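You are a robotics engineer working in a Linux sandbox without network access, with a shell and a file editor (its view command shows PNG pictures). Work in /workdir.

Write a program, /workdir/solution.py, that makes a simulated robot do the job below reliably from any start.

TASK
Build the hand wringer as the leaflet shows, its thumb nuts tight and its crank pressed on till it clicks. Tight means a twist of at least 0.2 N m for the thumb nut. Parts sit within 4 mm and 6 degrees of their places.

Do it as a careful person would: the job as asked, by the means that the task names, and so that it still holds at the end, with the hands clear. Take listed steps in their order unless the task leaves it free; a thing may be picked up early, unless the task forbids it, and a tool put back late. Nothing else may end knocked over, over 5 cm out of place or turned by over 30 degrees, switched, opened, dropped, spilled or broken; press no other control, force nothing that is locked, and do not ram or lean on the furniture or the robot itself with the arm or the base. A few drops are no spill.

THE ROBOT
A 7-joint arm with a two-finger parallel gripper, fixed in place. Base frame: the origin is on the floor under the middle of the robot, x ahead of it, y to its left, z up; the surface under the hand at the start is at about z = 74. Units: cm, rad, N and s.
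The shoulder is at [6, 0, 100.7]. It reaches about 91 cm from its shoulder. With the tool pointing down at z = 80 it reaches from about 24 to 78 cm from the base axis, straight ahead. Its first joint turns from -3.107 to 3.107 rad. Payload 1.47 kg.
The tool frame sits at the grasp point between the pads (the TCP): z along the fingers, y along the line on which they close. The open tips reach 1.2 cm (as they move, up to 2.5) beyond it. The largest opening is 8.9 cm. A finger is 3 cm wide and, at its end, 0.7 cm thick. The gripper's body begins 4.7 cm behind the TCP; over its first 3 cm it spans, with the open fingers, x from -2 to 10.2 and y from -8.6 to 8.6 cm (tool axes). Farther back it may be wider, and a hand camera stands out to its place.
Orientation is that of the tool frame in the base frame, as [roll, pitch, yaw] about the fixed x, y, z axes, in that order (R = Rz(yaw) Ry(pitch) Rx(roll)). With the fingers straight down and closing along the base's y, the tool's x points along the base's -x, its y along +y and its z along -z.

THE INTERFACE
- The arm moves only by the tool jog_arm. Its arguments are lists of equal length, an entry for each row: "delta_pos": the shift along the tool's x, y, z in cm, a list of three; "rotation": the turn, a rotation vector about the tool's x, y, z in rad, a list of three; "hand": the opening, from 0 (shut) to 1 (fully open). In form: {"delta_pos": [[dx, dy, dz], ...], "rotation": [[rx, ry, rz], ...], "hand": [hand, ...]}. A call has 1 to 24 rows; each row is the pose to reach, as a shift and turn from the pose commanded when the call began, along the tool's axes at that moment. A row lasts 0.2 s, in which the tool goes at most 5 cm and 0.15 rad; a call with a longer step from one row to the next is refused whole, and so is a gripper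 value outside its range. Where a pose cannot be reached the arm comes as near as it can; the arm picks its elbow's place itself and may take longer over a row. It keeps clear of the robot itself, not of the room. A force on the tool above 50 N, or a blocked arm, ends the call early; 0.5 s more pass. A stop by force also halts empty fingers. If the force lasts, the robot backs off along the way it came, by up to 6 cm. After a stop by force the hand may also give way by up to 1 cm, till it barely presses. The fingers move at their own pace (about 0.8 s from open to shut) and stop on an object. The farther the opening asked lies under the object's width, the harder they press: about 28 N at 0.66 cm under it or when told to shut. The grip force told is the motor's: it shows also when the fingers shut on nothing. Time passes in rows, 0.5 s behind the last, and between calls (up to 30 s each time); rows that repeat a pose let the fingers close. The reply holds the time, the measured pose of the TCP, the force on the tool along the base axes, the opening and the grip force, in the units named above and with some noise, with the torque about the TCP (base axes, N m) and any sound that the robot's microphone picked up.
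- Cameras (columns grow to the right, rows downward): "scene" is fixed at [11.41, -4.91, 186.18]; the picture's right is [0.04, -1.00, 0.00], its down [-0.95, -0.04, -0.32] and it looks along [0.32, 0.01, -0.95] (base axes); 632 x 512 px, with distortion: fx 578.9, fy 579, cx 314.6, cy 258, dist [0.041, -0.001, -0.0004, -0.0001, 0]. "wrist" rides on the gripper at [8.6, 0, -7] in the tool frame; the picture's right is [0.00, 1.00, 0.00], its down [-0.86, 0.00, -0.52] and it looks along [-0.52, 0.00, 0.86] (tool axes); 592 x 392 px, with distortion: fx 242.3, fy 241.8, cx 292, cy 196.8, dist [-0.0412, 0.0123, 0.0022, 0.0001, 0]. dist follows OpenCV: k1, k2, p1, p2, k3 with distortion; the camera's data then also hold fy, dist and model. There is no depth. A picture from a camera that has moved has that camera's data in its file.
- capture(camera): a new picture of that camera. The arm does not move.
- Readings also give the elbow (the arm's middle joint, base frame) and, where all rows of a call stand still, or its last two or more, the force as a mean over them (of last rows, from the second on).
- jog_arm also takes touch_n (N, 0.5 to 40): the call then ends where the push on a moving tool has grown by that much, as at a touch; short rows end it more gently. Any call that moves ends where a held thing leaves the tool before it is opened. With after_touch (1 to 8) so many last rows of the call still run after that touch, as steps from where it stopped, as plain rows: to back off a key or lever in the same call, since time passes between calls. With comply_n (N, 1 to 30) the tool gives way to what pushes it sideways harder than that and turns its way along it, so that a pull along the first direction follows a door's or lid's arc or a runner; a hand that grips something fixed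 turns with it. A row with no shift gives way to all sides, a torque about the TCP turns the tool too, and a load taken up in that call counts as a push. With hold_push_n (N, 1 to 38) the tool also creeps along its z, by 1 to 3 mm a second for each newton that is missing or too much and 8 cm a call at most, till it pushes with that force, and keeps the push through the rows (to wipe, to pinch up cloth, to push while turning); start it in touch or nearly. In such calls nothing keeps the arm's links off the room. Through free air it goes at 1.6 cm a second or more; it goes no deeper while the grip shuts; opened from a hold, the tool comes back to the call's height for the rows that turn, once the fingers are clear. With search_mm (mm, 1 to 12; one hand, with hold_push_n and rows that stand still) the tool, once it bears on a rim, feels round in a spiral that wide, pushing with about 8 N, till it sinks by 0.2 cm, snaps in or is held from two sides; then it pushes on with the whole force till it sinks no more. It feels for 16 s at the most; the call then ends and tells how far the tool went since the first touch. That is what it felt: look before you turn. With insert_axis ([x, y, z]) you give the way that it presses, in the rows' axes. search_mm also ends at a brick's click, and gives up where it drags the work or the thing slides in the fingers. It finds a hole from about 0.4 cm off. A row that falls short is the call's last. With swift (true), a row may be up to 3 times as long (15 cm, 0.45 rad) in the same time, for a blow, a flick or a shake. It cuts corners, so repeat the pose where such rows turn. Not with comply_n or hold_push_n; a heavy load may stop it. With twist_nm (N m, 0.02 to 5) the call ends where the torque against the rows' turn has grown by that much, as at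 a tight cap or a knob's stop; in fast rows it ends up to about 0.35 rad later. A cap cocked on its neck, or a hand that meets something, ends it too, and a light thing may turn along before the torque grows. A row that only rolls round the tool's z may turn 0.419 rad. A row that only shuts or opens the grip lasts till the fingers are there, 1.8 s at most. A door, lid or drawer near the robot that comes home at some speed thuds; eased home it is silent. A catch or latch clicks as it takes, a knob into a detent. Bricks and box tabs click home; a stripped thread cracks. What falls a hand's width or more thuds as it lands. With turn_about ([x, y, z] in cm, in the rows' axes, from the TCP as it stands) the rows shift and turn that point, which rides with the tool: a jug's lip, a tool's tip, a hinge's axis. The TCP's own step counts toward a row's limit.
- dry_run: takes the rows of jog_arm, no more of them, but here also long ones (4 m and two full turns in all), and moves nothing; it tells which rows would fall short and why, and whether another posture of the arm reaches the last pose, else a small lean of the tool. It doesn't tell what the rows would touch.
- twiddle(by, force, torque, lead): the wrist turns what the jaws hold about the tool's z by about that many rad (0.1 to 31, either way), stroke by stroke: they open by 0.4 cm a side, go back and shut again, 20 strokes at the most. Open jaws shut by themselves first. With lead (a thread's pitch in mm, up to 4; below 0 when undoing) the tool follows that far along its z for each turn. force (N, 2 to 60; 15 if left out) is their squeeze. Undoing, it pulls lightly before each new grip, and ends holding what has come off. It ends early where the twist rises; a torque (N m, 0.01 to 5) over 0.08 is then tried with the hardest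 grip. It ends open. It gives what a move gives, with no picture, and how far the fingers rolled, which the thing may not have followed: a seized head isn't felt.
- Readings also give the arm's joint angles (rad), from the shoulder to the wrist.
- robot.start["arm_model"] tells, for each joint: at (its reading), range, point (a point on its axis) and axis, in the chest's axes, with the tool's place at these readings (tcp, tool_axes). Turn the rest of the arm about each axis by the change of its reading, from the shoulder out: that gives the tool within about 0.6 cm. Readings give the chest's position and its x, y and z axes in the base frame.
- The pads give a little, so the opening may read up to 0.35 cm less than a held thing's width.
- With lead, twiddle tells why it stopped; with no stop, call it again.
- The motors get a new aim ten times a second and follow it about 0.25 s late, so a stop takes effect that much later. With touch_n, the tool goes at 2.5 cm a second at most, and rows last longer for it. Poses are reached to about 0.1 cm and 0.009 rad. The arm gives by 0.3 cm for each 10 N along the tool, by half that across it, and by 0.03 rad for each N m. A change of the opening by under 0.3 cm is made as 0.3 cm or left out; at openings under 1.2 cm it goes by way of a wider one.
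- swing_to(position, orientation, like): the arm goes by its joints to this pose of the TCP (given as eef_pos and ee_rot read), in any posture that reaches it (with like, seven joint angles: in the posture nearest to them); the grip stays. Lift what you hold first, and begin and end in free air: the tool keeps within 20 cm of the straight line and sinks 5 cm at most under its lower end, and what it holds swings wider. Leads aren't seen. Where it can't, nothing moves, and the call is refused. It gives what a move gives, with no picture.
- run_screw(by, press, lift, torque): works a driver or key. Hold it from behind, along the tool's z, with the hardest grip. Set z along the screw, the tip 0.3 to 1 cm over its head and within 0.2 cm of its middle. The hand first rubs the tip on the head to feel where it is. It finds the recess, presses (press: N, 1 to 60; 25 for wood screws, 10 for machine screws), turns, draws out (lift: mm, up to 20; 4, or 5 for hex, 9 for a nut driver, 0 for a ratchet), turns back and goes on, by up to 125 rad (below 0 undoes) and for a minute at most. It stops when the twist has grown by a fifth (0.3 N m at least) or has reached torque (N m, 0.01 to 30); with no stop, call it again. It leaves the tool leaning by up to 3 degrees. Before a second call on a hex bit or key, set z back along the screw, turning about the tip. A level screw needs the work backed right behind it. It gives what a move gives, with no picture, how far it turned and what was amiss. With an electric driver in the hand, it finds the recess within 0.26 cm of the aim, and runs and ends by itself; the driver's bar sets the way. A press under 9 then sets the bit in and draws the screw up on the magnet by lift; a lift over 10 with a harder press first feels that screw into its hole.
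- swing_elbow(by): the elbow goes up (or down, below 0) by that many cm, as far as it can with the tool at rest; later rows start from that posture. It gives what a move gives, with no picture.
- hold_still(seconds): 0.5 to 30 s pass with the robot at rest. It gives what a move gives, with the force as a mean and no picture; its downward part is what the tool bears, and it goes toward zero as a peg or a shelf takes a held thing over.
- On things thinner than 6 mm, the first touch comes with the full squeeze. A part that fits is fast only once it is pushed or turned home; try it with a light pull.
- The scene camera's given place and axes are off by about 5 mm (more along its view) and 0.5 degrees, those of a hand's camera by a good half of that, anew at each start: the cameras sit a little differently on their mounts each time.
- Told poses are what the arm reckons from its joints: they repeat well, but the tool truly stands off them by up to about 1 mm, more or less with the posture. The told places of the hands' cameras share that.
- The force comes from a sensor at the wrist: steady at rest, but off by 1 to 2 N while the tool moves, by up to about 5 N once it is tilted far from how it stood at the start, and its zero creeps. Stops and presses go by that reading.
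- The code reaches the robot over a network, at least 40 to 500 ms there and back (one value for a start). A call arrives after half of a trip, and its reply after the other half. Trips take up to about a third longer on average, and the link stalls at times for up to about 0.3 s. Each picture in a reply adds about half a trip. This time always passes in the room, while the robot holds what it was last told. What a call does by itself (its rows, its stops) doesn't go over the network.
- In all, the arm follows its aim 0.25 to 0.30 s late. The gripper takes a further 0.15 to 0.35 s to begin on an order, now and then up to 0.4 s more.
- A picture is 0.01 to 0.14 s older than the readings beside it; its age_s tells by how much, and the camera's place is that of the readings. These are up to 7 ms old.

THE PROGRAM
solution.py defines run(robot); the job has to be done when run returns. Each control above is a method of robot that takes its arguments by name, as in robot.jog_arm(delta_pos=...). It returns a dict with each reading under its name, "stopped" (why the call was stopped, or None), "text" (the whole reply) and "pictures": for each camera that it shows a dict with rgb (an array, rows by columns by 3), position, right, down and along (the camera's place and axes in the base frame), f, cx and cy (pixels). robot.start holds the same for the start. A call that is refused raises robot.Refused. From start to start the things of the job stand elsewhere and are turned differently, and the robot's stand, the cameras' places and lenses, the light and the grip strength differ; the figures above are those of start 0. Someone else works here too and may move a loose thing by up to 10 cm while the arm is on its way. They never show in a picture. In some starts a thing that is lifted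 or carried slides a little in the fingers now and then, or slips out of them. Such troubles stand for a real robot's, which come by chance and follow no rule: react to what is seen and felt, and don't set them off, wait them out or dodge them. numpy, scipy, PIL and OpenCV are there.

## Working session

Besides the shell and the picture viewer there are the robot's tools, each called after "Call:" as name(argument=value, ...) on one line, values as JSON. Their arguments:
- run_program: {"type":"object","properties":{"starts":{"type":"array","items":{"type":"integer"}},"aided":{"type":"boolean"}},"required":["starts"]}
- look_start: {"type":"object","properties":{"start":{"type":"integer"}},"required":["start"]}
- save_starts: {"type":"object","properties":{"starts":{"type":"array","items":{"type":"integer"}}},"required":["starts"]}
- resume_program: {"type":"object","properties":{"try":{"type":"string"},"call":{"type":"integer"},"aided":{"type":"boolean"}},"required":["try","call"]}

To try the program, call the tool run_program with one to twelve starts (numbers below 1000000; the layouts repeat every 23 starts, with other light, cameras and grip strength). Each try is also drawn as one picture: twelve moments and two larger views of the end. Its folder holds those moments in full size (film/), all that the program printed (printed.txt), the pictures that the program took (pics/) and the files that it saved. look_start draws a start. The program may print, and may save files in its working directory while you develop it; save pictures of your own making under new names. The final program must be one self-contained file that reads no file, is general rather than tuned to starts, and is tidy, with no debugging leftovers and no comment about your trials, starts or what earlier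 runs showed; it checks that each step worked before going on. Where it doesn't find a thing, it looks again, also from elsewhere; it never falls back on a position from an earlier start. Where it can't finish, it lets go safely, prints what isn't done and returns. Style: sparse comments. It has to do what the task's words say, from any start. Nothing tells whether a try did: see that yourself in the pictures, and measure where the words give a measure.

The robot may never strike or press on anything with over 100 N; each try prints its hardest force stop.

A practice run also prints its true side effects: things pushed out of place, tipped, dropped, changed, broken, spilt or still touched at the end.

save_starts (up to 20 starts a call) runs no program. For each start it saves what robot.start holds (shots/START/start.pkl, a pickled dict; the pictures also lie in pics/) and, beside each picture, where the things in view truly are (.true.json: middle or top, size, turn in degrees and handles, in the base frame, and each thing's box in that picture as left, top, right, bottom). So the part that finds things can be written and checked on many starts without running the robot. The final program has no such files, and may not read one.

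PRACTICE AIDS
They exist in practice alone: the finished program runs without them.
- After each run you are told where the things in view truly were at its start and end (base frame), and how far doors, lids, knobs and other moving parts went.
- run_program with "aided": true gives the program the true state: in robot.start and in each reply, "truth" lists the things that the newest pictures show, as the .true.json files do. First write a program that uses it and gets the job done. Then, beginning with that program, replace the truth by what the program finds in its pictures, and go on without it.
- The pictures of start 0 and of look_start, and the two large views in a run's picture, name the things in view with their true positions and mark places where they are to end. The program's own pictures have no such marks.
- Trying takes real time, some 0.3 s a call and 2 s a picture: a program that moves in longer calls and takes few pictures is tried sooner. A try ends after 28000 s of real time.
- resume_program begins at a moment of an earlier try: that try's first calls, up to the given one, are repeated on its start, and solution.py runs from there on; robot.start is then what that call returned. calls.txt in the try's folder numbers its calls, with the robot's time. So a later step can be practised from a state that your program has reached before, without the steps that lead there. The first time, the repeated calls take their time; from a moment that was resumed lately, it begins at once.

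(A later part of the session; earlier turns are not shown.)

```bash
cd /workdir && cat src/l_job.py
```

```text
ENDS, AXLE, PITCH, TIGHT = (-ROD_X, ROD_X), 7.1, 1.25, 0.3
RODS = ((-ROD_X, -ROD_Y), (ROD_X, ROD_Y), (-ROD_X, ROD_Y), (ROD_X, -ROD_Y))
# The leaflet's steps: each part with its seat in the bed's axes.
STEPS = [(kind, pose(place)) for kind, places in (
    (PAN, [(0, 0, BED_TOP)]),
    (PEDESTAL, [(x, 0, BED_TOP) for x in ENDS]),
    (DRIVE, [(0, 0, AXLE)]),
    (WOOD, [(x, 0, AXLE) for x in ENDS]),
    (IDLE, [(0, 0, 11.2)]),
    (PRESSURE, [(x, 0, 11.2) for x in ENDS]),
    (SPRING, [(x, y, 13.0) for x, y in RODS]),
    (BRIDGE, [(0, 0, 15.4)]),
    (NUT, [(x, y, 16.2) for x, y in RODS]),
    (CRANK, [(COLLAR, 0, AXLE)])) for place in places]
NUDGES = 0.12 * np.array([(0, 0), (0, 0), (1, 0), (-1, 0), (0, 1), (0, -1)])


class Job:
    def __init__(self, robot):
        self.robot, self.world = robot, World()
        self.arm = Arm(robot, self.world)
        self.sight = Sight(robot, self.arm, self.world)
        self.planner = Planner(self.arm, self.world)
        self.todo, self.origin, self.target, self.lost = list(STEPS), None, None, None

    @property
    def bed(self):
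        return self.world.of(BED)[0]

    def build(self):
        self.sight.survey()
        self.choose_end()
        while self.todo:
            self.step(*self.todo[0])
            self.todo.pop(0)

    def choose_end(self):
        """Turns the bed's axes so that the crank comes to the end where there is more room for it."""
        crank = Thing(CRANK, pose(R=CRANK.rests[0]))
        options = []
        for T in (self.bed.T, self.bed.T @ pose(R=rz(math.pi))):
            wringer = World()
            wringer.things = [Thing(BED, T)] + [Thing(kind, T @ seat) for kind, seat in STEPS[:-1]]
            wringer.things += [t for t in self.world.things if t.kind in SCENERY]
            planner, hanging = Planner(self.arm, wringer), Thing(CRANK, T @ STEPS[-1][1])
            goals = planner.seat_goals(*STEPS[-1])
            puts = [(cost, planner.put(crank, grasp, width, goals)) for cost, grasp, width in grasps(crank)]
            cost = min((cost + put.cost for cost, put in puts if put), default=20.0)
            options.append((cost + 3.0 * (planner.handle_grip(hanging) is None), T))
        self.world.move_bed(min(options, key=lambda option: option[0])[1])

    def step(self, kind, seat):
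        """Brings one part to its seat, starting over after a mishap."""
        self.planner.snags, why = [], "it cannot be turned the right way"
        for _ in range(10):
            try:
                self.target = None
                self.recover()
                if self.fetch(kind, seat):
                    return
            except Lost as lost:
                self.lost, why = lost.thing, lost
            except Trouble as trouble:
                self.planner.snags += [] if self.target is None else [self.target]
                why = trouble
        raise Failure(why)

    def recover(self):
        """Empties the hand, and looks for a part that has been lost."""
        arm, lost = self.arm, self.lost
        if arm.load:
            self.lay_aside()
        if lost:
            self.world.things.remove(lost)
            self.lost, self.world.dropped = None, True
            arm.line(moved(arm.aim, 4 * UP), step=1.0, rest=8)
            arm.grip(OPEN)
            self.sight.look_around(lost.kind, lost.middle)
            if len(self.world.of(lost.kind)) < lost.kind.count:
                self.sight.search([lost.kind])

    def find(self, kind):
        """A loose part of this kind, freshly seen from close by."""
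        def merit(thing):
            snags = sum(np.linalg.norm(T[:2, 3] - thing.middle[:2]) < 3 for T in self.planner.snags)
            return thing.score + 0.5 * (self.bed.beyond(thing.middle[:2]) < 0) - 0.3 * snags

        for _ in range(12):
            guess = max((t for t in self.world.loose() if t.kind is kind), key=merit, default=None)
            self.arm.grip(OPEN)
            if guess is None:
                self.sight.search([kind])
                continue
            thing = self.sight.look(guess)
            if thing:
                return thing
            if len(self.world.of(kind)) < kind.count:
                self.sight.look_around(kind, guess.middle)
        raise Trouble(f"the {kind.name} was not found")

    def fetch(self, kind, seat):
        """Takes a part to its seat; False if it, or a neighbour, first had to be set down elsewhere."""
        planner, thing = self.planner, self.find(kind)
        self.target = thing.T
        plan = planner.plan(thing, planner.seat_goals(kind, seat), lambda grasp: kind is not NUT or centred(grasp))
        if plan:
            self.pick(thing, plan[0])
            self.mount(seat, plan[1])
            return True
        gaps = {t: t.distance(apply(thing.T, kind.skin)).min() for t in self.world.loose() if t is not thing}
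        options = []
        for mover in [thing] + sorted((t for t in gaps if gaps[t] < 4), key=gaps.get):
            plan = planner.plan(mover, planner.rest_goals(mover), bound=20.0)
            if plan:
                options.append((plan[0].cost + 4 * (mover is not thing and mover.kind.radius > 8), mover, *plan))
                if options[-1][0] < 5:
                    break
        if not options:
            raise Trouble(f"the {kind.name} cannot be gripped")
        _, mover, take, put = min(options, key=lambda option: option[0])
        self.pick(mover, take)
        self.set_down(put)
        planner.snags.append(self.target)
        return False

    def pick(self, thing, take):
        arm, name = self.arm, thing.kind.name
        T = self.target = thing.T @ take.grasp
        rise = UP * clear_of(thing, T, take.width)
        arm.grip(take.opening)
        arm.travel(moved(T, rise))
        if not self.sight.confirm(thing):
            raise Trouble(f"the {name} has been moved")
        T = thing.T @ take.grasp
        if arm.line(moved(T, 0.6 * UP), step=1.0, touch_n=5):
            arm.line(T, step=0.2, rest=1, touch_n=5)
        if arm.T[2, 3] < T[2, 3] + 0.25:
            arm.grip(0)
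        if arm.opening or abs(arm.width - take.width) > 0.35:
            arm.grip(take.opening)
            arm.line(moved(T, rise), step=1.5)
            raise Trouble(f"the {name} was not gripped")
        off = inv(T) @ arm.T
        arm.load, arm.grasp = thing, take.grasp @ pose(off[:3, 3] * [1, 0, 1], ry(rotvec(off[:3, :3])[1]))
        self.origin = thing.T
        self.sight.memorise()
        arm.line(moved(arm.aim, rise), step=1.5)

    def set_down(self, put):
        arm = self.arm
        self.target = put.goal @ arm.grasp
        arm.travel(moved(self.target, 4 * UP))
        self.sight.check_load(self.sight.snap())
        T = put.goal @ arm.grasp
        arm.line(moved(T, 4 * UP))
        if arm.line(moved(T, UP), step=0.5, touch_n=4):
            arm.line(moved(T, UP * (put.drop - 0.1)), step=0.15, touch_n=4)
        arm.release(put.opening)
        arm.line(moved(arm.aim, 6 * UP))

    def lay_aside(self):
        """Puts the held part down in the open; a long one goes back where it came from."""
        arm = self.arm
        goals = self.planner.rest_goals(arm.load)
        if arm.load.kind.radius > 8:
            goals.append(Goal(-2.0, self.origin, (0, 0.4), upward(4)))
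        put = self.planner.put(arm.load, arm.grasp, arm.width, goals)
        if not put:
            raise Trouble(f"there is no place to put the {arm.load.kind.name} down")
        self.set_down(put)

    def line_up(self, seat, put, offset):
        """Measures the held part and the bed from `offset` off the seat; gives the way to put it there."""
        arm, load, searched = self.arm, self.arm.load, False
        for _ in range(4):
            self.target = put.goal @ arm.grasp
            arm.travel(moved(self.target, self.bed.T[:3, :3] @ offset))
            local = inv(self.bed.T) @ put.goal
            view = self.sight.snap()
            known = self.sight.check_load(view)
            if not self.sight.track_bed([view]) and not searched:
                self.sight.find_bed()
                searched = True
            goals = self.planner.seat_goals(load.kind, seat)
            same = min(goals, key=lambda goal: apart(goal.pose, self.bed.T @ local)[1])
            put = (self.planner.put(load, arm.grasp, arm.width, [same])
                   or self.planner.put(load, arm.grasp, arm.width, goals))
            if not known or not put or (load.kind is NUT and not centred(arm.grasp, 0.45)):
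                raise Trouble(f"the {load.kind.name} has slid in the fingers")
            far, angle = apart(moved(put.goal @ arm.grasp, self.bed.T[:3, :3] @ offset), arm.T)
            if far < 0.5 and angle < 0.05:
                return put
        raise Trouble(f"the {load.kind.name} cannot be lined up")

    def mount(self, seat, put):
        """Fits the held part at its seat, aiming a little differently after each miss."""
        arm, thing = self.arm, self.arm.load
        kind, rise = thing.kind, rise_for(thing.kind, seat)
        offset, across = (np.array([STAND_OFF, 0, 0]), [1, 2]) if kind is CRANK else (rise * UP, [0, 1])
        fit = {CRANK: self.press_on, NUT: self.start_thread}.get(kind, self.lower)
        for shift in NUDGES:
            put = self.line_up(seat, put, offset)
            T = moved(put.goal @ arm.grasp, self.bed.T[:3, across] @ shift)
            if fit(T, seat, put.drop) and self.finish(seat, put):
                return
            back = self.bed.T[:3, :3] @ offset
            arm.line(moved(arm.aim, back * (1 - (arm.aim - T)[:3, 3] @ back / (back @ back))), step=1.0)
        raise Trouble(f"the {kind.name} does not go on")

    def finish(self, seat, put):
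        """Lets the fitted part go and checks it; if it sits badly, takes it up again and gives False."""
        arm, thing = self.arm, self.arm.load
        kind, again = thing.kind, Take(0.0, arm.grasp, arm.width, put.opening)
        arm.release(put.opening)
        thing.seat = seat if kind is CRANK else inv(self.bed.T) @ put.goal
        thing.T = self.bed.T @ thing.seat
        if kind is NUT:
            self.screw_down(thing, again)
            return True
        arm.line(moved(arm.aim, unit(put.away) * max(6.0, np.linalg.norm(put.away))), step=2.0)
        if kind is CRANK:
            self.hang(thing)
            return True
        seen = self.sight.check_seat(thing)
        if seen and fits(seen.T, thing.T):
            return True
        thing.seat = None
        if not seen:
            raise Lost(thing)
        thing.T = seen.T
        self.pick(thing, again)
        return False

    def lower(self, T, seat, drop):
        """Lowers the held part to `drop` over the tool pose T, following where it is pushed aside."""
        arm, kind, meet = self.arm, self.arm.load.kind, ROD_TOP - seat[2, 3]
        # Blocks that come down on a roller's shaft keep outward, off its shoulder.
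        outward = 0.1 * np.sign(seat[0, 3]) * self.bed.T[:3, 0] * (kind in (WOOD, PRESSURE))
        legs, push = [(1.0, 1.0, outward), (-0.3, 0.12, outward)], 6
        if kind in THREADED:
            legs, push = [(meet + 0.4, 0.3, 0), (meet - 0.7, 0.12, 0)] + legs, 9
        drift = np.zeros(3)
        for _ in range(3):
            for height, step, aside in legs:
                goal = moved(T, UP * max(height, drop or height) + aside + drift)
                if (arm.aim - goal)[2, 3] > 0.05 and not arm.line(goal, step=step, rest=1, touch_n=push):
                    break
            left, pushed = (arm.T - T)[2, 3], (arm.T - arm.aim)[:3, 3] * [1, 1, 0]
            drift += pushed
            if left < drop + 0.3 or np.linalg.norm(pushed) < 0.08 or np.linalg.norm(drift) > 0.35:
                break
            arm.line(moved(arm.aim, pushed + 0.2 * UP))
        return left < drop + 0.3

    def start_thread(self, T, seat, _):
        """Sets the held nut on its rod's tip and gives it a quarter turn; False if it does not get there."""
        arm, meet = self.arm, ROD_TOP - seat[2, 3]
        axis = pose((T @ inv(arm.grasp))[:3, 3])
        if not arm.line(moved(T, UP * (meet + 0.4)), rest=2, touch_n=5):
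            return False
        if arm.line(moved(T, UP * (meet - 0.6)), step=0.06, touch_n=3):
            return False
        arm.rows([axis @ pose(-UP * 0.1 * PITCH * a / (2 * math.pi), rz(-a)) @ inv(axis) @ arm.aim
                  for a in np.arange(0.1, 1.55, 0.1)])
        arm.line(moved(arm.aim, -0.2 * UP), step=0.05, touch_n=3)
        return True

    def screw_down(self, nut, take):
        """Runs a started nut down to its seat, till it is both felt to be tight and seen to be down."""
        arm = self.arm
        for _ in range(3):
            home = nut.T @ take.grasp
            home = pose([*nut.middle[:2], home[2, 3]], downward(heading(-home[:3, 0])))
            tight = self.tighten(home, np.clip((arm.aim - home)[2, 3], 0.0, 1.0))
            arm.grip(take.opening)
            arm.line(moved(arm.aim, 6 * UP), step=2.0)
            seen = self.sight.check_seat(nut)
            if tight and (not seen or (seen.T - nut.T)[2, 3] < 0.5):
                return
            if not seen:
                raise Lost(nut)
            arm.travel(moved(home, 2.5 * UP))
            arm.line(moved(home, 0.3 * UP), touch_n=5)
        raise Failure("a thumb nut does not come tight")

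    def tighten(self, home, left):
        """Turns the nut that stands `left` over its seat; True once the twist has risen to TIGHT."""
        arm = self.arm
        arm.line(moved(home, left * UP))
        for _ in range(4):
            arm.twiddle(31, torque=TIGHT, lead=PITCH)
            if "rose to the torque" in arm.stopped or "on nothing" in arm.stopped:
                break
            left = max(0.0, left - arm.reply["fingers rolled"] * 0.1 * PITCH / (2 * math.pi))
            arm.line(moved(arm.aim, UP * (left - (arm.aim - home)[2, 3])), rest=1, touch_n=5)
        return "rose to the torque" in arm.stopped

    def press_on(self, T, *_):
        """Pushes the held crank onto the stub; True at the click."""
        arm, out = self.arm, self.bed.T[:3, 0]
        arm.line(moved(T, 1.8 * out), rest=2)
        idle = arm.force @ out
        for left in np.arange(1.6, -1.3, -0.2):
            arm.line(moved(T, left * out), rest=3)
            if "snap" in arm.heard or "click" in arm.heard:
                arm.line(moved(arm.T, 0.03 * out))
                return True
            if arm.force @ out - idle > (8 if left > 0.7 else 30):
                break
        return False

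    def hang(self, crank):
        """Closes the fingers on the crank's handle, which shows that it is on and makes it hang straight."""
        arm, T = self.arm, self.planner.handle_grip(crank)
        arm.grip(7.3)
        if T is None or not arm.get_to(moved(T, 8 * UP)):
            return
        if arm.line(T, step=0.5, touch_n=4):
            arm.grip(0)
        felt = arm.width > 1.0
        arm.grip(max(3.5, arm.opening))
        arm.line(moved(T, 8 * UP), step=1.0)
        if not felt:
            raise Lost(crank)

    def leave(self):
        """Lets go of whatever is still held and lifts the hand clear."""
        arm = self.arm
        with contextlib.suppress(Trouble):
            if arm.load:
                self.lay_aside()
        with contextlib.suppress(Trouble):
            if arm.load:
                arm.line(moved(arm.aim, UP * (TABLE - arm.aim[2, 3])), step=0.5, touch_n=4)
        arm.release(max(arm.opening, arm.width + 1.4 * (arm.opening == 0)))
        G, _ = arm.gate(arm.aim, TABLE + ROD_TOP + 12)
        arm.line(moved(arm.aim, 8 * UP) if G is None else G)


def run(robot):
    job = Job(robot)
    try:
        job.build()
    except (Trouble, Failure, robot.Refused) as why:
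        print(f"Not done ({why}): " + ", ".join(kind.name for kind, _ in job.todo))
    job.leave()
```

```bash
cd /workdir && cat src/a_base.py src/b_kin.py src/c_shape.py src/d_kinds.py
```

```text
import collections
import contextlib
import copy
import functools
import itertools
import math

import cv2
import numpy as np
from scipy import ndimage
from scipy.spatial.transform import Rotation

UP = np.array([0.0, 0.0, 1.0])
TABLE, BOARD, BED_TOP = 74.0, 0.9, 2.1
ROD_X, ROD_Y, ROD_TOP, COLLAR = 11.5, 3.0, 17.05, 15.1
OPEN = 8.88
CAMERA = np.array([8.625, 0.0, -7.0])
CAMERA_TILT = 0.5434


class Trouble(Exception):
    """An attempt did not work."""


class Failure(Exception):
    """A step cannot be done."""


def unit(v):
    v = np.asarray(v, float)
    return v / (np.linalg.norm(v, axis=-1, keepdims=True) + 1e-12)


def wrap(a, period=2 * math.pi):
    return (a + period / 2) % period - period / 2


def turn(w):
    return cv2.Rodrigues(np.asarray(w, float))[0]


def rotvec(R):
    return Rotation.from_matrix(R).as_rotvec()


def rx(a):
    return turn([a, 0, 0])


def ry(a):
    return turn([0, a, 0])


def rz(a):
    return turn([0, 0, a])


def pose(p=(0, 0, 0), R=None):
    T = np.eye(4)
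    T[:3, 3] = p
    if R is not None:
        T[:3, :3] = R
    return T


def inv(T):
    return pose(-T[:3, :3].T @ T[:3, 3], T[:3, :3].T)


def apply(T, X):
    return np.asarray(X, float) @ T[:3, :3].T + T[:3, 3]


def moved(T, d):
    return pose(T[:3, 3] + d, T[:3, :3])


def between(A, B, f):
    return pose(A[:3, 3] + f * (B[:3, 3] - A[:3, 3]), A[:3, :3] @ turn(f * rotvec(A[:3, :3].T @ B[:3, :3])))


def apart(A, B):
    return np.linalg.norm(A[:3, 3] - B[:3, 3]), np.linalg.norm(rotvec(A[:3, :3].T @ B[:3, :3]))


def heading(v):
    return math.atan2(v[1], v[0])


def flat(a):
    return np.array([math.cos(a), math.sin(a), 0.0])


def downward(yaw, lean=0.0):
    """Tool axes with the camera facing `yaw` and the fingers leaning that way by `lean`."""
    return rz(yaw) @ ry(-lean) @ np.diag([-1.0, 1.0, -1.0])


LENS = pose(CAMERA, ry(-CAMERA_TILT) @ rz(math.pi / 2))


class Kinematics:
    def __init__(self, start):
        m = start["arm_model"]
        chest = pose(start["chest position"], np.array(start["chest axes"]).T)
        self.at = np.array(m["at"])
        self.lo, self.hi = np.array(m["range"]).T
        self.point = apply(chest, m["point"])
        self.axis = unit(np.array(m["axis"]) @ chest[:3, :3].T)
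        u, _, vt = np.linalg.svd(np.array(m["tool_axes"]).T)
        self.tool = chest @ pose(m["tcp"], u @ vt)
        self.shoulder = self.point[1]

    def forward(self, q):
        R, t = np.eye(3), np.zeros(3)
        points, axes = np.zeros((7, 3)), np.zeros((7, 3))
        for i in range(7):
            points[i], axes[i] = R @ self.point[i] + t, R @ self.axis[i]
            R = R @ turn(self.axis[i] * (q[i] - self.at[i]))
            t = points[i] - R @ self.point[i]
        return pose(t, R) @ self.tool, points, axes

    def links(self, q):
        """The forearm and wrist as balls [x, y, z, radius]."""
        T, points, _ = self.forward(q)
        wrist = points[5] + (points[6] - points[5]) @ (np.eye(3) - np.outer(T[:3, 2], T[:3, 2]))
        X = np.vstack([np.linspace(points[3], points[5], 6), wrist])
        return np.c_[X, np.full(len(X), 6.5)]

    def descend(self, T, q, rest, margin, anyway=False):
        lo, hi = self.lo + margin, self.hi - margin
        lo[3], hi[3] = 0.4 + 0.77 * margin, 3.16 - 0.5 * margin
        pull = np.array([0.0, 0.0, 1.0, 0.0, 0.3, 0.0, 0.0])
        q = np.clip(q, lo, hi)
        for i in range(60):
            F, points, axes = self.forward(q)
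            e = np.r_[(T[:3, 3] - F[:3, 3]) / 30, cv2.Rodrigues(T[:3, :3] @ F[:3, :3].T)[0].ravel()]
            if i > 12 and e @ e < 1e-7:
                return q
            J = np.vstack([np.cross(axes, F[:3, 3] - points).T / 30, axes.T])
            want = 0.5 * pull * (rest - q) * (i < 12)
            free = np.ones(7)
            for _ in range(3):
                A = J * free
                dq = want * free + A.T @ np.linalg.solve(A @ A.T + 1e-3 * np.eye(6), e - A @ want)
                stuck = ((q <= lo) & (dq < 0)) | ((q >= hi) & (dq > 0))
                if not stuck.any():
                    break
                free[stuck] = 0
            q = np.clip(q + dq * min(1.0, 0.4 / (np.abs(dq).max() + 1e-9)), lo, hi)
        return q if anyway else None

    def solve(self, T, near=None, margin=0.3):
        """Elbow-up joint angles for a tool pose, well inside the limits; None if there are none."""
        out = heading(T[:3, 3] - self.shoulder)
        roll = wrap(out - heading(T[:3, 0]))
        seeds = [(0.0, roll)]
        if abs(roll) > 2.2:
            seeds += [(s * 0.7, s * 2.5) for s in (-1, 1)] + [(-s * 0.7, s * 2.5) for s in (-1, 1)]
        best, best_cost = None, np.inf
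        for swivel, q7 in seeds:
            rest = np.array([out, 0.3, swivel, 1.6, 0.0, 1.2, q7])
            q = self.descend(T, rest.copy(), rest, margin)
            if q is not None and q[1] > -0.95 and abs(q[2]) < 1.6 and abs(q[4]) < 1.9:
                cost = abs(q[2]) + abs(q[4]) + (0 if near is None else 0.3 * np.abs(q - near).max())
                if cost < best_cost:
                    best, best_cost = q, cost
        return best

    def stretch(self, T, near=None):
        """As solve, but close to the limits where that is the only way."""
        q = self.solve(T, near)
        return self.solve(T, near, 0.08) if q is None else q


class Shape:
    """A part's edges, round outlines and solids, in its own axes."""

    def __init__(self, step=0.3):
        self.step = step
        self.points, self.tangents = np.zeros((0, 3)), np.zeros((0, 3))
        self.cones, self.boxes, self.rounds = [], [], []

    def add(self, points, tangents):
        self.points = np.vstack([self.points, points])
        self.tangents = np.vstack([self.tangents, np.broadcast_to(tangents, points.shape)])

    def fractions(self, length):
        n = max(2, int(length / self.step + 0.37))
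        return ((np.arange(n) + 0.7) / (n + 0.4))[:, None]

    def line(self, a, b):
        a, b = np.array(a, float), np.array(b, float)
        self.add(a + (b - a) * self.fractions(np.linalg.norm(b - a)), unit(b - a))

    def ring(self, centre, axis, radius, start=0.0, sweep=2 * math.pi, n=24):
        u, v = np.eye(3)[(axis + 1) % 3], np.eye(3)[(axis + 2) % 3]
        a = (start + sweep * (np.arange(n) + 0.5) / n)[:, None]
        self.add(centre + radius * (np.cos(a) * u + np.sin(a) * v), np.cos(a) * v - np.sin(a) * u)

    def outline(self, corners, z):
        for a, b in zip(corners, corners[1:] + corners[:1]):
            self.line((*a, z), (*b, z))

    def prism(self, corners, lo, hi):
        self.outline(corners, lo)
        self.outline(corners, hi)
        for c in corners:
            self.line((*c, lo), (*c, hi))

    def box(self, lo, hi):
        self.boxes.append((np.array(lo, float), np.array(hi, float)))

    def rod(self, centre, axis, lo, hi, radius, end_radius=None, rings=(0, 1)):
        ends = [np.array(centre, float) + np.eye(3)[axis] * t for t in (lo, hi)]
        radii = (radius, end_radius or radius)
        f = self.fractions(hi - lo)
        self.cones.append((ends[0] + (ends[1] - ends[0]) * f, axis, radii[0] + (radii[1] - radii[0]) * f))
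        self.rounds.append((np.array(centre, float), axis, lo, hi, sum(radii) / 2))
        for i in rings:
            self.ring(ends[i], axis, radii[i], n=24 if radius > 0.6 else 12)

    def edges(self, eye):
        """Points and tangents of all edges, with the outlines of round solids as seen from `eye`."""
        points, tangents = [self.points], [self.tangents]
        for spine, axis, radius in self.cones:
            a = np.eye(3)[axis]
            d = (eye - spine[0]) * (1 - a)
            s = np.minimum(radius / (np.linalg.norm(d) + 1e-9), 1.0)
            d = unit(d)
            side = np.cross(a, d)
            for sign in (-1, 1):
                points.append(spine + radius * (s * d + sign * np.sqrt(1 - s * s) * side))
                tangents.append(np.broadcast_to(a, spine.shape))
        return np.vstack(points), np.vstack(tangents)

    def entry(self, X, D, grow=0.0):
        """The least t >= 0 at which each ray X + t D is inside a solid; inf if it never is."""
        D = np.where(np.abs(D) < 1e-9, 1e-9, D)
        X = np.broadcast_to(X, D.shape)
        best = np.full(len(D), np.inf)
        for lo, hi in self.boxes:
            g = np.maximum(grow, (lo - hi) * 0.45)
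            a, b = (lo - g - X) / D, (hi + g - X) / D
            near, far = np.maximum(np.minimum(a, b).max(1), 0), np.maximum(a, b).min(1)
            best = np.where(near < far, np.minimum(best, near), best)
        for centre, axis, lo, hi, radius in self.rounds:
            Y = X - centre
            i, j = (axis + 1) % 3, (axis + 2) % 3
            A = D[:, i] ** 2 + D[:, j] ** 2
            B = D[:, i] * Y[:, i] + D[:, j] * Y[:, j]
            root = np.sqrt(np.maximum(B * B - A * (Y[:, i] ** 2 + Y[:, j] ** 2 - (radius + grow) ** 2), 0))
            a, b = (lo - grow - Y[:, axis]) / D[:, axis], (hi + grow - Y[:, axis]) / D[:, axis]
            near = np.maximum(np.maximum(np.minimum(a, b), (-B - root) / A), 0)
            far = np.minimum(np.maximum(a, b), (-B + root) / A)
            best = np.where(near < far, np.minimum(best, near), best)
        return best

    def distance(self, X):
        """Distance of points from the solids, negative inside."""
        best = np.full(len(X), np.inf)
        for lo, hi in self.boxes:
            d = np.maximum(lo - X, X - hi)
            best = np.minimum(best, np.linalg.norm(np.maximum(d, 0), axis=1) + np.minimum(d.max(1), 0))
        for centre, axis, lo, hi, radius in self.rounds:
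            Y = X - centre
            a = np.maximum(lo - Y[:, axis], Y[:, axis] - hi)
            r = np.hypot(Y[:, (axis + 1) % 3], Y[:, (axis + 2) % 3]) - radius
            best = np.minimum(best, np.hypot(np.maximum(a, 0), np.maximum(r, 0)) + np.minimum(np.maximum(a, r), 0))
        return best


def rectangle(x, y):
    return [(-x, -y), (x, -y), (x, y), (-x, y)]


# The closing direction (None: any across the part's axis), the width, and where the fingertips may go:
# spots on the part, with shifts across the fingers and along them.
Grip = collections.namedtuple("Grip", "across width spots sideways deeper", defaults=((0.0,), (0.0,)))


class Kind(Shape):
    """A kind of part: its shape, colours, ways of lying, like turns and places to grip."""

    def __init__(self, name, count, colours, step, axis=None):
        super().__init__(step)
        self.name, self.count, self.colours, self.axis = name, count, colours.split(), axis
        self.rests, self.twins, self.grips = [np.eye(3)], [np.eye(3), rz(math.pi)], []
        self.lookalike, self.berth = None, 0.0

    def hull(self):
        points = [np.array(list(itertools.product(*zip(lo, hi)))) for lo, hi in self.boxes]
        rims = Shape()
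        for centre, axis, lo, hi, radius in self.rounds:
            for t in (lo, hi):
                rims.ring(centre + np.eye(3)[axis] * t, axis, radius, start=-math.pi / 16, n=16)
        return np.vstack(points + [rims.points])

    def middle(self):
        return (self.hull.min(0) + self.hull.max(0)) / 2

    def radius(self):
        return np.linalg.norm(self.hull - self.middle, axis=1).max()

    def skin(self):
        return np.vstack([self.hull, self.edges(np.array([70.0, 80.0, 90.0]))[0][::3]])

    def marrow(self):
        X = self.middle + np.ptp(self.hull, axis=0) * (np.random.default_rng(0).random((1500, 3)) - 0.5)
        return X[self.distance(X) < -0.18][:120]

    def resting(self, R, xy, level):
        """The pose with axes R whose middle is over xy and whose lowest point is at `level`."""
        return pose([*(np.asarray(xy[:2]) - (R @ self.middle)[:2]), level - (self.hull @ R[2]).min()], R)


def make_bed():
    k = Kind("bed", 1, "green", 0.6)
    k.box((-14.5, -6.5, 0), (14.5, 6.5, 2.0))
    k.outline(rectangle(14.43, 6.45), 2.0)
    k.outline(rectangle(9.37, 3.17), 2.36)
    k.outline(rectangle(9.11, 2.91), 2.36)
    for x, y in rectangle(ROD_X, ROD_Y):
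        k.rod((x, y, 0), 2, 2.0, ROD_TOP, 0.4, rings=(1,))
    return k


def make_pan():
    k = Kind("drip pan", 1, "pale", 0.5)
    k.box((-8.98, -2.82, 0), (8.98, 2.82, 1.52))
    k.outline(rectangle(8.98, 2.79), 0)
    k.outline(rectangle(8.98, 2.79), 1.52)
    k.outline(rectangle(8.7, 2.58), 1.52)
    k.grips = [Grip(1, 5.6, [(0, 0, 0.7)], (0.0, 1.5))]
    return k


def make_block(name, colour, height, grooves):
    k = Kind(name, 2, colour, 0.3)
    k.box((-1.08, -4.15, 0), (1.08, 4.15, height))
    k.prism(rectangle(1.08, 4.17), 0, height)
    for z, side in itertools.product((0, height), (-1, 1)):
        k.ring((0, side * ROD_Y, z), 2, 0.44, n=12)
        if z in grooves:
            k.line((-1.08, side * 0.56, z), (1.08, side * 0.56, z))
    for z, x in itertools.product(grooves, (-1.08, 1.08)):
        k.ring((x, 0, z), 0, 0.56, math.pi * (z > 0), math.pi, n=6)
    k.rests += [ry(math.pi / 2), rx(math.pi / 2)]
    depths = sorted({round(z, 1) for z in (height - 0.7, height - 1.3, height / 2, 0.7)})
    k.grips = [Grip(0, 2.2, [(0, y, z) for y in (0, -1.3, 1.3, -2.6, 2.6) for z in depths]),
               Grip(1, 8.25, [(0, 0, z) for z in depths], (0.0, -0.7, 0.7), (0.0, 0.6))]
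    return k


def make_pedestal():
    k = make_block("pedestal block", "green", 4.93, [4.93])
    k.rests.append(ry(math.pi))
    k.lookalike = pose((0, 0, 4.93), ry(math.pi))
    return k


def make_wood():
    k = make_block("wooden block", "brown", 4.03, [0, 4.03])
    k.twins += [rx(math.pi), ry(math.pi)]
    return k


def make_pressure():
    k = make_block("pressure block", "red", 1.72, [0])
    k.box((-1.03, -1.27, 1.03), (1.03, 1.27, 3.51))
    k.prism(rectangle(1.03, 1.25), 1.72, 3.51)
    k.grips.append(Grip(0, 2.15, [(0, 0, 2.3)]))
    return k


def make_roller(name, colour, end):
    k = Kind(name, 1, colour, 0.5, axis=0)
    k.rod((0, 0, 0), 0, -9.68, 9.68, 2.0)
    k.rod((0, 0, 0), 0, -10.15, 10.15, 0.8, rings=())
    k.rod((0, 0, 0), 0, -12.87, end, 0.5)
    k.grips = [Grip(None, 4.0, [(0, 0, 0)], (1.5, 0.0), (1.0,))]
    return k


def make_drive():
    k = make_roller("drive roller", "pale", 16.2)
    k.rod((0, 0, 0), 0, 14.28, COLLAR, 0.85)
    k.twins, k.lookalike = [np.eye(3)], pose(R=rz(math.pi))
    return k


def make_idle():
    return make_roller("idle roller", "tan", 12.87)


def make_bridge():
    k = Kind("bridge", 1, "red", 0.4)
    half = [(10.4, -1.5), (10.4, -4.18), (12.6, -4.18), (12.6, 4.18), (10.4, 4.18), (10.4, 1.5)]
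    k.prism(half + [(-x, -y) for x, y in half], 0, 0.66)
    k.prism(rectangle(7.42, 0.65), 0.66, 2.42)
    k.box((-12.6, -1.5, 0), (12.6, 1.5, 0.8))
    k.box((10.4, -4.2, 0), (12.6, 4.2, 0.8))
    k.box((-12.6, -4.2, 0), (-10.4, 4.2, 0.8))
    k.box((-7.5, -0.7, 0), (7.5, 0.7, 2.6))
    for x, y in rectangle(ROD_X, ROD_Y):
        k.ring((x, y, 0.66), 2, 0.45, n=12)
    k.grips = [Grip(1, 1.4, [(0, 0, z) for z in (1.1, 1.5, 1.9, 2.2)])]
    return k


def make_spring():
    k = Kind("spring", 4, "black", 0.2, axis=2)
    k.rod((0, 0, 0), 2, 0, 2.25, 0.72)
    k.rests.append(ry(math.pi / 2))
    k.twins = [np.eye(3), rx(math.pi)]
    k.grips = [Grip(across, width, [(0, 0, 1.15)], (0.0, -0.5, 0.5, -1.0, 1.0), (0.0, 0.45))
               for across, width in ((None, 1.5), (2, 2.3))]
    return k


def make_nut():
    k = Kind("thumb nut", 4, "brass", 0.2, axis=2)
    k.rod((0, 0, 0), 2, 0.43, 1.54, 1.28)
    k.rod((0, 0, 0), 2, 0, 0.43, 0.84, rings=(0,))
    for z in (0, 1.54):
        k.ring((0, 0, z), 2, 0.38, n=12)
    k.rests += [ry(math.pi / 2), ry(math.pi)]
    k.grips = [Grip(None, 2.6, [(0, 0, 1.0)], (0.0, -0.5, 0.5, -1.0, 1.0), (0.0, 0.45))]
    k.twins, k.lookalike = [np.eye(3)], pose((0, 0, 1.54), ry(math.pi))
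    return k


def make_crank():
    k = Kind("crank", 1, "red brown", 0.25)
    k.rod((0, 0, 0), 0, 0, 1.83, 1.06)
    k.ring((0, 0, 0), 0, 0.61, n=12)
    k.box((0.92, -0.7, -4.6), (1.52, 0.7, 0))
    for x, y in itertools.product((0.92, 1.52), (-0.7, 0.7)):
        k.line((x, y, -0.9), (x, y, -3.9))
    k.rod((0, 0, -4.6), 0, 0.84, 1.56, 0.95)
    k.rod((0, 0, -4.6), 0, 1.7, 3.0, 0.75, 0.88, rings=())
    k.rod((0, 0, -4.6), 0, 3.0, 4.5, 0.88, 1.0, rings=())
    k.rod((0, 0, -4.6), 0, 4.5, 6.0, 1.0, 1.05, rings=())
    k.rod((0, 0, -4.6), 0, 6.0, 6.47, 0.86, rings=(1,))
    k.rests = [rx(math.pi / 2), rx(-math.pi / 2)]
    k.grips = [Grip(2, 6.7, [(x, 0, -2.27) for x in (1.8, 2.2)], deeper=(0.67,))]
    k.twins = [np.eye(3)]
    return k


def make_leaflet():
    k = Kind("leaflet", 1, "pale", 0.8)
    k.box((0, -21, 0), (0.4, 21, 29.7))
    for y, z in ((-21, 0.2), (21, 29.7)):
        k.line((0, -21, z), (0, 21, z))
        k.line((0, y, 0), (0, y, 29.7))
    k.rests, k.twins, k.berth = [ry(math.pi / 6)], [np.eye(3)], 1.0
    return k


def make_fingers():
    """The outline of the open fingers, in the tool's axes."""
    k = Kind("fingers", 1, "black", 0.1)
    k.box((-2, -5, -8), (3, 5, -4.7))
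    for side in (-1, 1):
        k.line((1.56, side * 4.7, 1.01), (1.56, side * 5.1, 1.01))
        k.line((1.1, side * 4.39, 0.97), (-1.1, side * 4.39, 0.97))
        k.line((-1.3, side * 4.39, 0.8), (-1.3, side * 4.39, -1.2))
        k.line((1.56, side * 5.15, 1.0), (1.56, side * 5.15, 0.0))
    return k


def make_board(name, half_width, pegs=(), chocks=()):
    k = Kind(name, 1, "wood", 0.8)
    k.box((-17, -half_width, 0), (17, half_width, BOARD))
    k.outline(rectangle(17, half_width), BOARD)
    for y in pegs:
        k.rod((2.5, y, 0), 2, BOARD, BOARD + 1.0, 0.25, rings=(1,))
        k.twins, k.lookalike = [np.eye(3)], pose(R=rz(math.pi))
    studs = [(2.5, y) for y in pegs] + [corner for x in (6, 8) for y in chocks for corner in rectangle(x, y)]
    k.studs = np.array([(x, y, BOARD + 0.4) for x, y in studs])
    return k


BED, PAN, BRIDGE, CRANK, LEAFLET = make_bed(), make_pan(), make_bridge(), make_crank(), make_leaflet()
PEDESTAL, WOOD, PRESSURE = make_pedestal(), make_wood(), make_pressure()
DRIVE, IDLE, SPRING, NUT = make_drive(), make_idle(), make_spring(), make_nut()
FINGERS = make_fingers()
BOARDS = [make_board("roller board", 15, chocks=(3, 6, 10, 13)),
          make_board("parts board", 13, pegs=(-8.7, -2.9, 2.9, 8.7))]
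SCENERY = [LEAFLET] + BOARDS
PARTS = [BRIDGE, DRIVE, IDLE, PAN, PEDESTAL, WOOD, PRESSURE, CRANK, NUT, SPRING]


class Thing:
    def __init__(self, kind, T):
        self.kind, self.T = kind, T
        self.score, self.evidence, self.seat = 0.0, 0.0, None

    @property
    def middle(self):
        return apply(self.T, self.kind.middle)

    def distance(self, X):
        return self.kind.distance(apply(inv(self.T), X))

    def beyond(self, xy):
        """How far points lie outside the footprint of a board or the bed."""
        return (np.abs((xy - self.T[:2, 3]) @ self.T[:2, :2]) - self.kind.boxes[0][1][:2]).max(-1)

    def entry(self, X, D, grow=0.0):
        back = inv(self.T)
        return self.kind.entry(apply(back, X), D @ back[:3, :3].T, grow)

    def clashes(self, other):
        if np.linalg.norm(self.middle - other.middle) > self.kind.radius + other.kind.radius:
            return False
        return any(b.distance(apply(a.T, a.kind.marrow)).min() < -0.15 for a, b in ((self, other), (other, self)))
```

```bash
cd /workdir && cat src/h_world.py src/i_arm.py
```

```text
def tip(opening):
    """How far the fingertips reach beyond the TCP."""
    return math.sqrt(5.47 ** 2 - (opening / 2 - 0.9) ** 2) - 2.96


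@functools.lru_cache(maxsize=None)
def hand_balls(opening):
    """The gripper as balls [x, y, z, radius] in the tool's axes."""
    w, t, balls = opening / 2, tip(opening), []

    def grid(xs, ys, zs, radius):
        balls.extend((x, side * y, z, radius) for x in xs for y in ys for z in zs for side in (-1, 1))

    def link(a, b, radius):
        for f in (0.25, 0.5, 0.75, 1.0):
            grid((-0.6, 0.6), [a[0] + f * (b[0] - a[0])], [a[1] + f * (b[1] - a[1])], radius)

    grid(np.linspace(-1.5, 1.5, 7), (w, w + 0.7), [t], 0.0)
    grid(np.linspace(-1.15, 1.15, 5), [w + 0.35], t - np.linspace(0.35, 3.55, 6), 0.35)
    grid((-0.35, 0.35), [w + 0.85], t - np.linspace(1.35, 3.9, 4), 0.45)
    knuckle, bulge = (w + 1.0, t - 4.5), (min(w + 4.2, 7.8), t - 7.2)
    grid((-0.65, 0.65), [knuckle[0]], [knuckle[1]], 0.65)
    link(knuckle, (2.0, -7.4), 0.7)
    link(knuckle, bulge, 0.8)
    link(bulge, (3.5, -9.0), 0.8)
    grid((-1.2, -0.05, 1.1, 2.2), np.linspace(0.5, 4.3, 5), [-5.5], 0.8)
    grid((-0.9, 0.5, 1.9), np.linspace(0.7, 4.0, 3), [-7.0], 1.1)
    grid((-1.7, 1.7), (1.0, 3.1), (-10.0, -12.5, -15.0), 2.1)
    grid([-4.1], [0.9], (-9.4, -10.6), 1.3)
    grid([9.3], [0.6], [-7.9], 1.9)
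    link((0.5, -12.0), (0.5, -22.0), 4.2)
    balls.extend((x, 0.0, z, 1.5) for x, z in ((5.0, -11.5), (7.3, -10.0)))
    return np.array(balls)


class World:
    """What stands on the table, as last seen."""

    def __init__(self):
        self.things, self.dropped = [], False

    def of(self, kind):
        return [t for t in self.things if t.kind is kind]

    def loose(self):
        return [t for t in self.things if t.kind in PARTS and t.seat is None]

    def levels(self, kind, xy):
        """The heights at which a kind may lie, each with the cells where it may."""
        boards = [t for t in self.things if t.kind in BOARDS]
        if kind not in PARTS:
            return [(TABLE, True)]
        slack = min(2.0, 0.4 * kind.radius)
        on_bed = [(TABLE + BED_TOP, bed.beyond(xy) < 0) for bed in self.of(BED) if self.dropped]
        if len(boards) < len(BOARDS):
            return [(TABLE, True), (TABLE + BOARD, True)] + on_bed
        out = np.min([b.beyond(xy) for b in boards], axis=0)
        return [(TABLE, out > -slack), (TABLE + BOARD, out < slack)] + on_bed

    @staticmethod
    def propped(thing, others):
        """Whether a tilted thing stands on something and leans on something."""
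        X = apply(thing.T, thing.kind.skin)
        low = X[:, 2].min()
        X = X[X[:, 2] > low + 0.35]
        return low > TABLE - 0.25 and any(o.distance(X).min() < 0.2 for o in others)

    def settle(self, thing, views, others, close):
        """Fits a guess to the pictures: level first, then free to tilt if that suits clearly better."""
        kind, (x, y, _, _, _, spin) = thing.kind, np.eye(6)
        upright = kind.axis is not None and abs(thing.T[2, kind.axis]) > 0.9
        for half, n in [(1.6, 13), (0.5, 9)] if kind.radius > 8 else [(0.45, 9)]:
            spans = [(x, half, n), (y, half, n)] + [(spin, min(0.25, half / kind.radius), n)] * (not upright)
            leap(thing, views, others, lattice(*spans), 5 + 8 * half + 6 * close, 0.5 + half)
        refine(thing, views, others, firmness(1.0, 0.002, 0.05, 0.2), (2, 1.5, 1.5))
        if not judge(thing, views, others):
            return False
        if close and kind in PARTS and thing.score > 0.15 and not (kind is SPRING and upright):
            free = Thing(kind, thing.T)
            refine(free, views, others, firmness(1.0, 0.3, 0.5, 0.2), (7, 6, 5, 4, 3, 3, 2, 2, 1.5))
            if self.propped(free, others) and judge(free, views, others) and free.score > thing.score + 0.05:
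                thing.T, thing.score, thing.evidence = free.T, free.score, free.evidence
        return True

    def try_leaning(self, thing, views):
        """Tips a thing each way, and keeps the lean that suits the pictures much better."""
        kind, R, others = thing.kind, thing.T[:3, :3], [t for t in self.things if t is not thing]
        low = apply(thing.T, kind.hull)[:, 2].min()
        levels = [level for level in (TABLE, TABLE + BOARD, TABLE + BED_TOP) if low - 1.5 < level < low + 0.5]
        axes, best = [axis for axis in R.T if abs(axis[2]) < 0.5], thing
        judge(thing, views, others)
        for axis, angle, level in itertools.product(axes, (0.12, -0.12, 0.28, -0.28), levels):
            guess = Thing(kind, kind.resting(turn(axis * angle) @ R, thing.middle, level))
            refine(guess, views, others, firmness(1.0, 0.3, 0.5, 0.2), (7, 5, 4, 3, 2, 1.5))
            if judge(guess, views, others) and guess.score > max(best.score, thing.score + 0.12):
                best = guess
        thing.T, thing.score = best.T, best.score

    def guess(self, views, kinds, centre, radius, close, firm):
        reach = radius + max(k.radius for k in kinds)
        eyes = np.array([v.eye for v in views])
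        span = 150 if kinds == [LEAFLET] else eyes[:, 2].max() - TABLE + 5
        lo = np.maximum(centre - reach, eyes.min(0) - span)[:2]
        hi = np.minimum(centre + reach, eyes.max(0) + span)[:2]
        scans = functools.lru_cache(maxsize=None)(lambda cell: Scan(views, lo, hi, cell))
        for kind in kinds:
            scan = scans(0.5 if kind.radius > 8 else 0.2 if close else 0.25)
            area = np.linalg.norm(scan.xy - centre[:2], axis=2) < radius
            area &= np.linalg.norm(scan.xy, axis=2) > (55 if kind is LEAFLET else 20)
            guesses = [g for level, cells in self.levels(kind, scan.xy)
                       for g in scan.guesses(kind, level, area & cells, kind.count + 2)]
            guesses = (Thing(kind, T) for _, T in sorted(guesses, key=lambda g: -g[0]))
            guesses = (g for g in guesses if not any(g.clashes(t) for t in firm if t.kind not in BOARDS))
            yield from itertools.islice(guesses, 4 + (3 if close else 5) * kind.count)

    def detect(self, views, kinds, centre, radius, close=False):
        """Looks afresh for things of these kinds within `radius` of `centre`."""
        def fit(thing):
            return self.settle(thing, views, firm + [o for o in old if not o.clashes(thing)], close)

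        old = [t for t in self.things if t.kind in kinds and t.seat is None
               and np.linalg.norm((t.middle - centre)[:2]) < radius]
        firm = [t for t in self.things if t not in old]
        again = [Thing(t.kind, t.T) for t in old]
        in_view = [fit(t) for t in again]
        found = list(itertools.compress(again, in_view))
        found += filter(fit, list(self.guess(views, kinds, centre, radius, close, firm)))
        found += filter(fit, [Thing(t.kind, t.T @ t.kind.lookalike) for t in found
                              if t.score > 0.25 and t.kind.lookalike is not None])
        self.things = firm + [t for t, seen in zip(old, in_view) if not seen]
        for thing in sorted(found, key=lambda t: -t.evidence * (1.1 if t.T[2, 2] > 0.9 else 1)):
            spare = len(self.of(thing.kind)) - thing.kind.count
            if close:
                needed = 0.45 if spare >= 0 and not any(thing.clashes(t) for t in old) else 0.3
            else:
                needed = 0.25 if spare < (2 if thing.kind.count > 2 else 0) else 1.0
            if thing.score > needed and not any(thing.clashes(t) for t in self.things
                                                if (t.kind in BOARDS) == (thing.kind in BOARDS)):
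                self.things.append(thing)

    def clearance(self, balls, skip=(), enough=5.0):
        X = balls[:, :3]
        best = min(enough, (X[:, 2] - balls[:, 3]).min() - TABLE)
        lo, hi = (X - balls[:, 3:]).min(0), (X + balls[:, 3:]).max(0)
        for thing in self.things:
            kind = thing.kind
            if thing not in skip and np.maximum(lo - thing.middle, thing.middle - hi).max() < kind.radius + enough:
                local, radii = apply(inv(thing.T), X), balls[:, 3] + kind.berth
                gap = np.maximum(np.abs(local - kind.middle) - np.ptp(kind.hull, axis=0) / 2, 0)
                near = np.linalg.norm(gap, axis=1) - radii < max(best, 0.01)
                if near.any():
                    best = min(best, (kind.distance(local[near]) - radii[near]).min())
        return best

    def headroom(self, balls):
        """The gap over anything that may have been pushed into the way unseen."""
        floor = TABLE + 4
        for bed in self.of(BED):
            floor = np.where(bed.beyond(balls[:, :2]) - balls[:, 3] < 7, TABLE + ROD_TOP - 1, floor)
        return (balls[:, 2] - balls[:, 3] - floor).min()

    def move_bed(self, T):
        bed = self.of(BED)[0]
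        bed.T = T
        for thing in self.things:
            if thing.seat is not None:
                thing.T = T @ thing.seat


def placed(T, balls):
    return np.c_[apply(T, balls[:, :3]), balls[:, 3]]


def specks(points):
    return np.c_[points, np.zeros(len(points))]


class Lost(Trouble):
    """The held part left the fingers."""

    def __init__(self, thing):
        super().__init__(f"the {thing.kind.name} slipped out of the fingers")
        self.thing = thing


class NoWay(Trouble):
    """The arm cannot get to a pose."""


class Arm:
    """Moves the hand, keeping it and its load clear of what is known."""

    def __init__(self, robot, world):
        self.robot, self.world, self.kin = robot, world, Kinematics(robot.start)
        self.load, self.grasp = None, None
        self.read(robot.start)
        self.aim = self.T
        self.opening = 0.0 if self.reply["gripper_force"] > 10 else min(OPEN, self.width)

    def read(self, reply):
        self.reply = reply
        self.T = pose(reply["eef_pos"], Rotation.from_euler("xyz", reply["ee_rot"]).as_matrix())
        self.q, self.width = np.array(reply["joint angles"]), reply["grip_width"]
        self.force = np.array(reply.get("mean force", reply["ft_force"]))
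        self.stopped, self.heard = reply["stopped"] or "", str(reply.get("heard", ""))
        if self.load:
            self.load.T = self.T @ inv(self.grasp)

    def after(self, reply, goal):
        self.read(reply)
        fell_short = apart(self.T, goal)[0] > 0.3 + 0.04 * np.linalg.norm(self.force)
        self.aim = self.T if self.stopped or fell_short else goal
        if self.load and ("left the tool" in self.stopped or (self.opening == 0 and self.width < 0.5)):
            lost, self.load = self.load, None
            raise Lost(lost)
        return not self.stopped

    def rows(self, poses, **options):
        """Runs through the poses; False if something stopped the tool."""
        for i in range(0, len(poses), 24):
            steps = [inv(self.aim) @ T for T in poses[i:i + 24]]
            reply = self.robot.jog_arm(delta_pos=[D[:3, 3].tolist() for D in steps],
                                       rotation=[rotvec(D[:3, :3]).tolist() for D in steps],
                                       hand=[self.opening / OPEN] * len(steps), **options)
            if not self.after(reply, poses[i:i + 24][-1]):
                return False
        return True

    def line(self, T, step=3.0, rest=0, **options):
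        start, (far, angle) = self.aim, apart(self.aim, T)
        n = int(max(far / step, angle / 0.12)) + 1
        done = self.rows([between(start, T, (i + 1) / n) for i in range(n)] + [T] * rest, **options)
        if "as far along" in self.stopped:
            self.aim = between(start, T, (self.T - start)[:3, 3] @ (T - start)[:3, 3] / (far * far + 1e-9))
        return done

    def grip(self, opening):
        if min(OPEN, opening) != self.opening:
            self.opening = min(OPEN, opening)
            self.rows([self.aim] * 3)

    def release(self, opening):
        self.load = None
        self.grip(opening)

    def twiddle(self, by, **options):
        self.load = None
        self.read(self.robot.twiddle(by=by, **options))
        self.aim, self.opening = self.T, self.width

    def bulk(self, T, q=None):
        """The hand at T, with its load and forearm, as balls."""
        balls = [placed(T, hand_balls(round(self.width, 1)))]
        if self.load:
            balls.append(specks(apply(T @ inv(self.grasp), self.load.kind.skin)))
        if q is not None:
            balls.append(self.kin.links(q))
        return np.vstack(balls)

    def room(self, T, q=None):
        return self.world.clearance(self.bulk(T, q), skip=[self.load])

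    def can_stand(self, T):
        q = self.kin.solve(T, self.q)
        return q is not None and self.room(T, q) >= 2.0

    @staticmethod
    def stations(A, B):
        far, angle = apart(A, B)
        return [between(A, B, f) for f in np.linspace(0, 1, int(max(far / 2.5, angle / 0.12)) + 2)]

    def clear_line(self, A, B, margin):
        needed = min(margin, self.room(A) - 0.15, self.room(B) - 0.15)
        return all(self.room(T) >= needed for T in self.stations(A, B)[1:-1])

    def steer(self, T):
        """Goes straight to T: fast in the open, feeling its way near things."""
        poses = self.stations(self.aim, T)
        near = np.array([self.room(P) < 2.0 for P in poses])
        for careful, leg in itertools.groupby(zip(near[:-1] | near[1:], poses[1:]), lambda pair: pair[0]):
            if not self.rows([P for _, P in leg], **({"touch_n": 12} if careful else {})):
                self.line(moved(self.aim, 1.5 * unit((poses[0] - poses[-1])[:3, 3])), step=0.5)
                raise NoWay("the way was blocked")

    def gate(self, T, height):
        """A pose at `height` or more over T, drawn in or out as far as needed, and its joints."""
        inward = -unit((T[:3, 3] - self.kin.shoulder) * [1, 1, 0])
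        for margin, pull in itertools.product((0.3, 0.08), (0, 3, -3, 6, -6, 10, 15)):
            G = moved(T, UP * max(0.0, height - T[2, 3]) + inward * pull)
            q = self.kin.solve(G, self.q, margin)
            if q is not None and self.clear_line(T, G, 1.0):
                return G, q
        return None, None

    def sweep(self, a, b):
        """Waypoints for going by the joints from a to b; None if that passes close to anything."""
        n = int(np.abs(b - a).max() / 0.05) + 2
        path = [a + (b - a) * f for f in np.linspace(0, 1, n)]
        poses = [self.kin.forward(q)[0] for q in path]
        if any(self.world.headroom(self.bulk(T, q)) < 0 or self.room(T, q) < 3.0 for T, q in zip(poses, path)):
            return None
        for pieces in range(1, 6):
            marks = np.linspace(0, n - 1, pieces + 1).round().astype(int)
            if all(self.bow(poses[i:j + 1]) < 9 for i, j in zip(marks, marks[1:])):
                break
        return [(poses[i], path[i]) for i in marks[1:]]

    @staticmethod
    def bow(poses):
        X = np.array([T[:3, 3] for T in poses])
        sag = min(X[0, 2], X[-1, 2]) - X[:, 2].min()
        return max(np.linalg.norm(X - np.linspace(X[0], X[-1], len(X)), axis=1).max(), 3 * sag)

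    def swing(self, T, q, halvings=2):
        try:
            reply = self.robot.swing_to(position=T[:3, 3].tolist(), like=q.tolist(),
                                        orientation=Rotation.from_matrix(T[:3, :3]).as_euler("xyz").tolist())
        except self.robot.Refused as why:
            if halvings:
                half = (self.q + q) / 2
                self.swing(self.kin.forward(half)[0], half, halvings - 1)
                self.swing(T, q, halvings - 1)
            elif self.clear_line(self.aim, T, 2.0):
                self.steer(T)
            else:
                raise NoWay(f"a swing was refused: {why}")
            return
        if not self.after(reply, T):
            raise NoWay(f"a swing was stopped: {self.stopped}")

    def travel(self, T):
        """Goes to T through free air."""
        q = self.kin.stretch(T, self.q)
        if q is None:
            raise NoWay("a pose is out of reach")
        if np.abs(q - self.q).max() > 0.9 or apart(self.aim, T)[0] > 18 or not self.clear_line(self.aim, T, 2.0):
            self.cross(T)
        for _ in range(2):
            if apart(self.aim, self.T)[0] > 0.25:
                self.aim = self.T
            if max(apart(self.aim, T)) > 0.005:
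                self.steer(T)
        if apart(self.T, T)[0] > 0.5:
            raise NoWay("the arm fell short")

    def get_to(self, T):
        try:
            self.travel(T)
        except NoWay:
            return False
        return True

    def cross(self, T):
        for height in np.arange(min(self.aim[2, 3], T[2, 3]), TABLE + 45, 3.0):
            (A, _), (B, b) = self.gate(self.aim, height), self.gate(T, height)
            if A is None or B is None:
                continue
            stops = self.sweep(self.kin.descend(A, self.q, self.q, 0.0, True), b)
            if stops:
                if apart(self.aim, A)[0] > 0.01:
                    self.steer(A)
                for stop in stops[:-1] + [(B, b)]:
                    self.swing(*stop)
                return
        raise NoWay("there is no free way")
```

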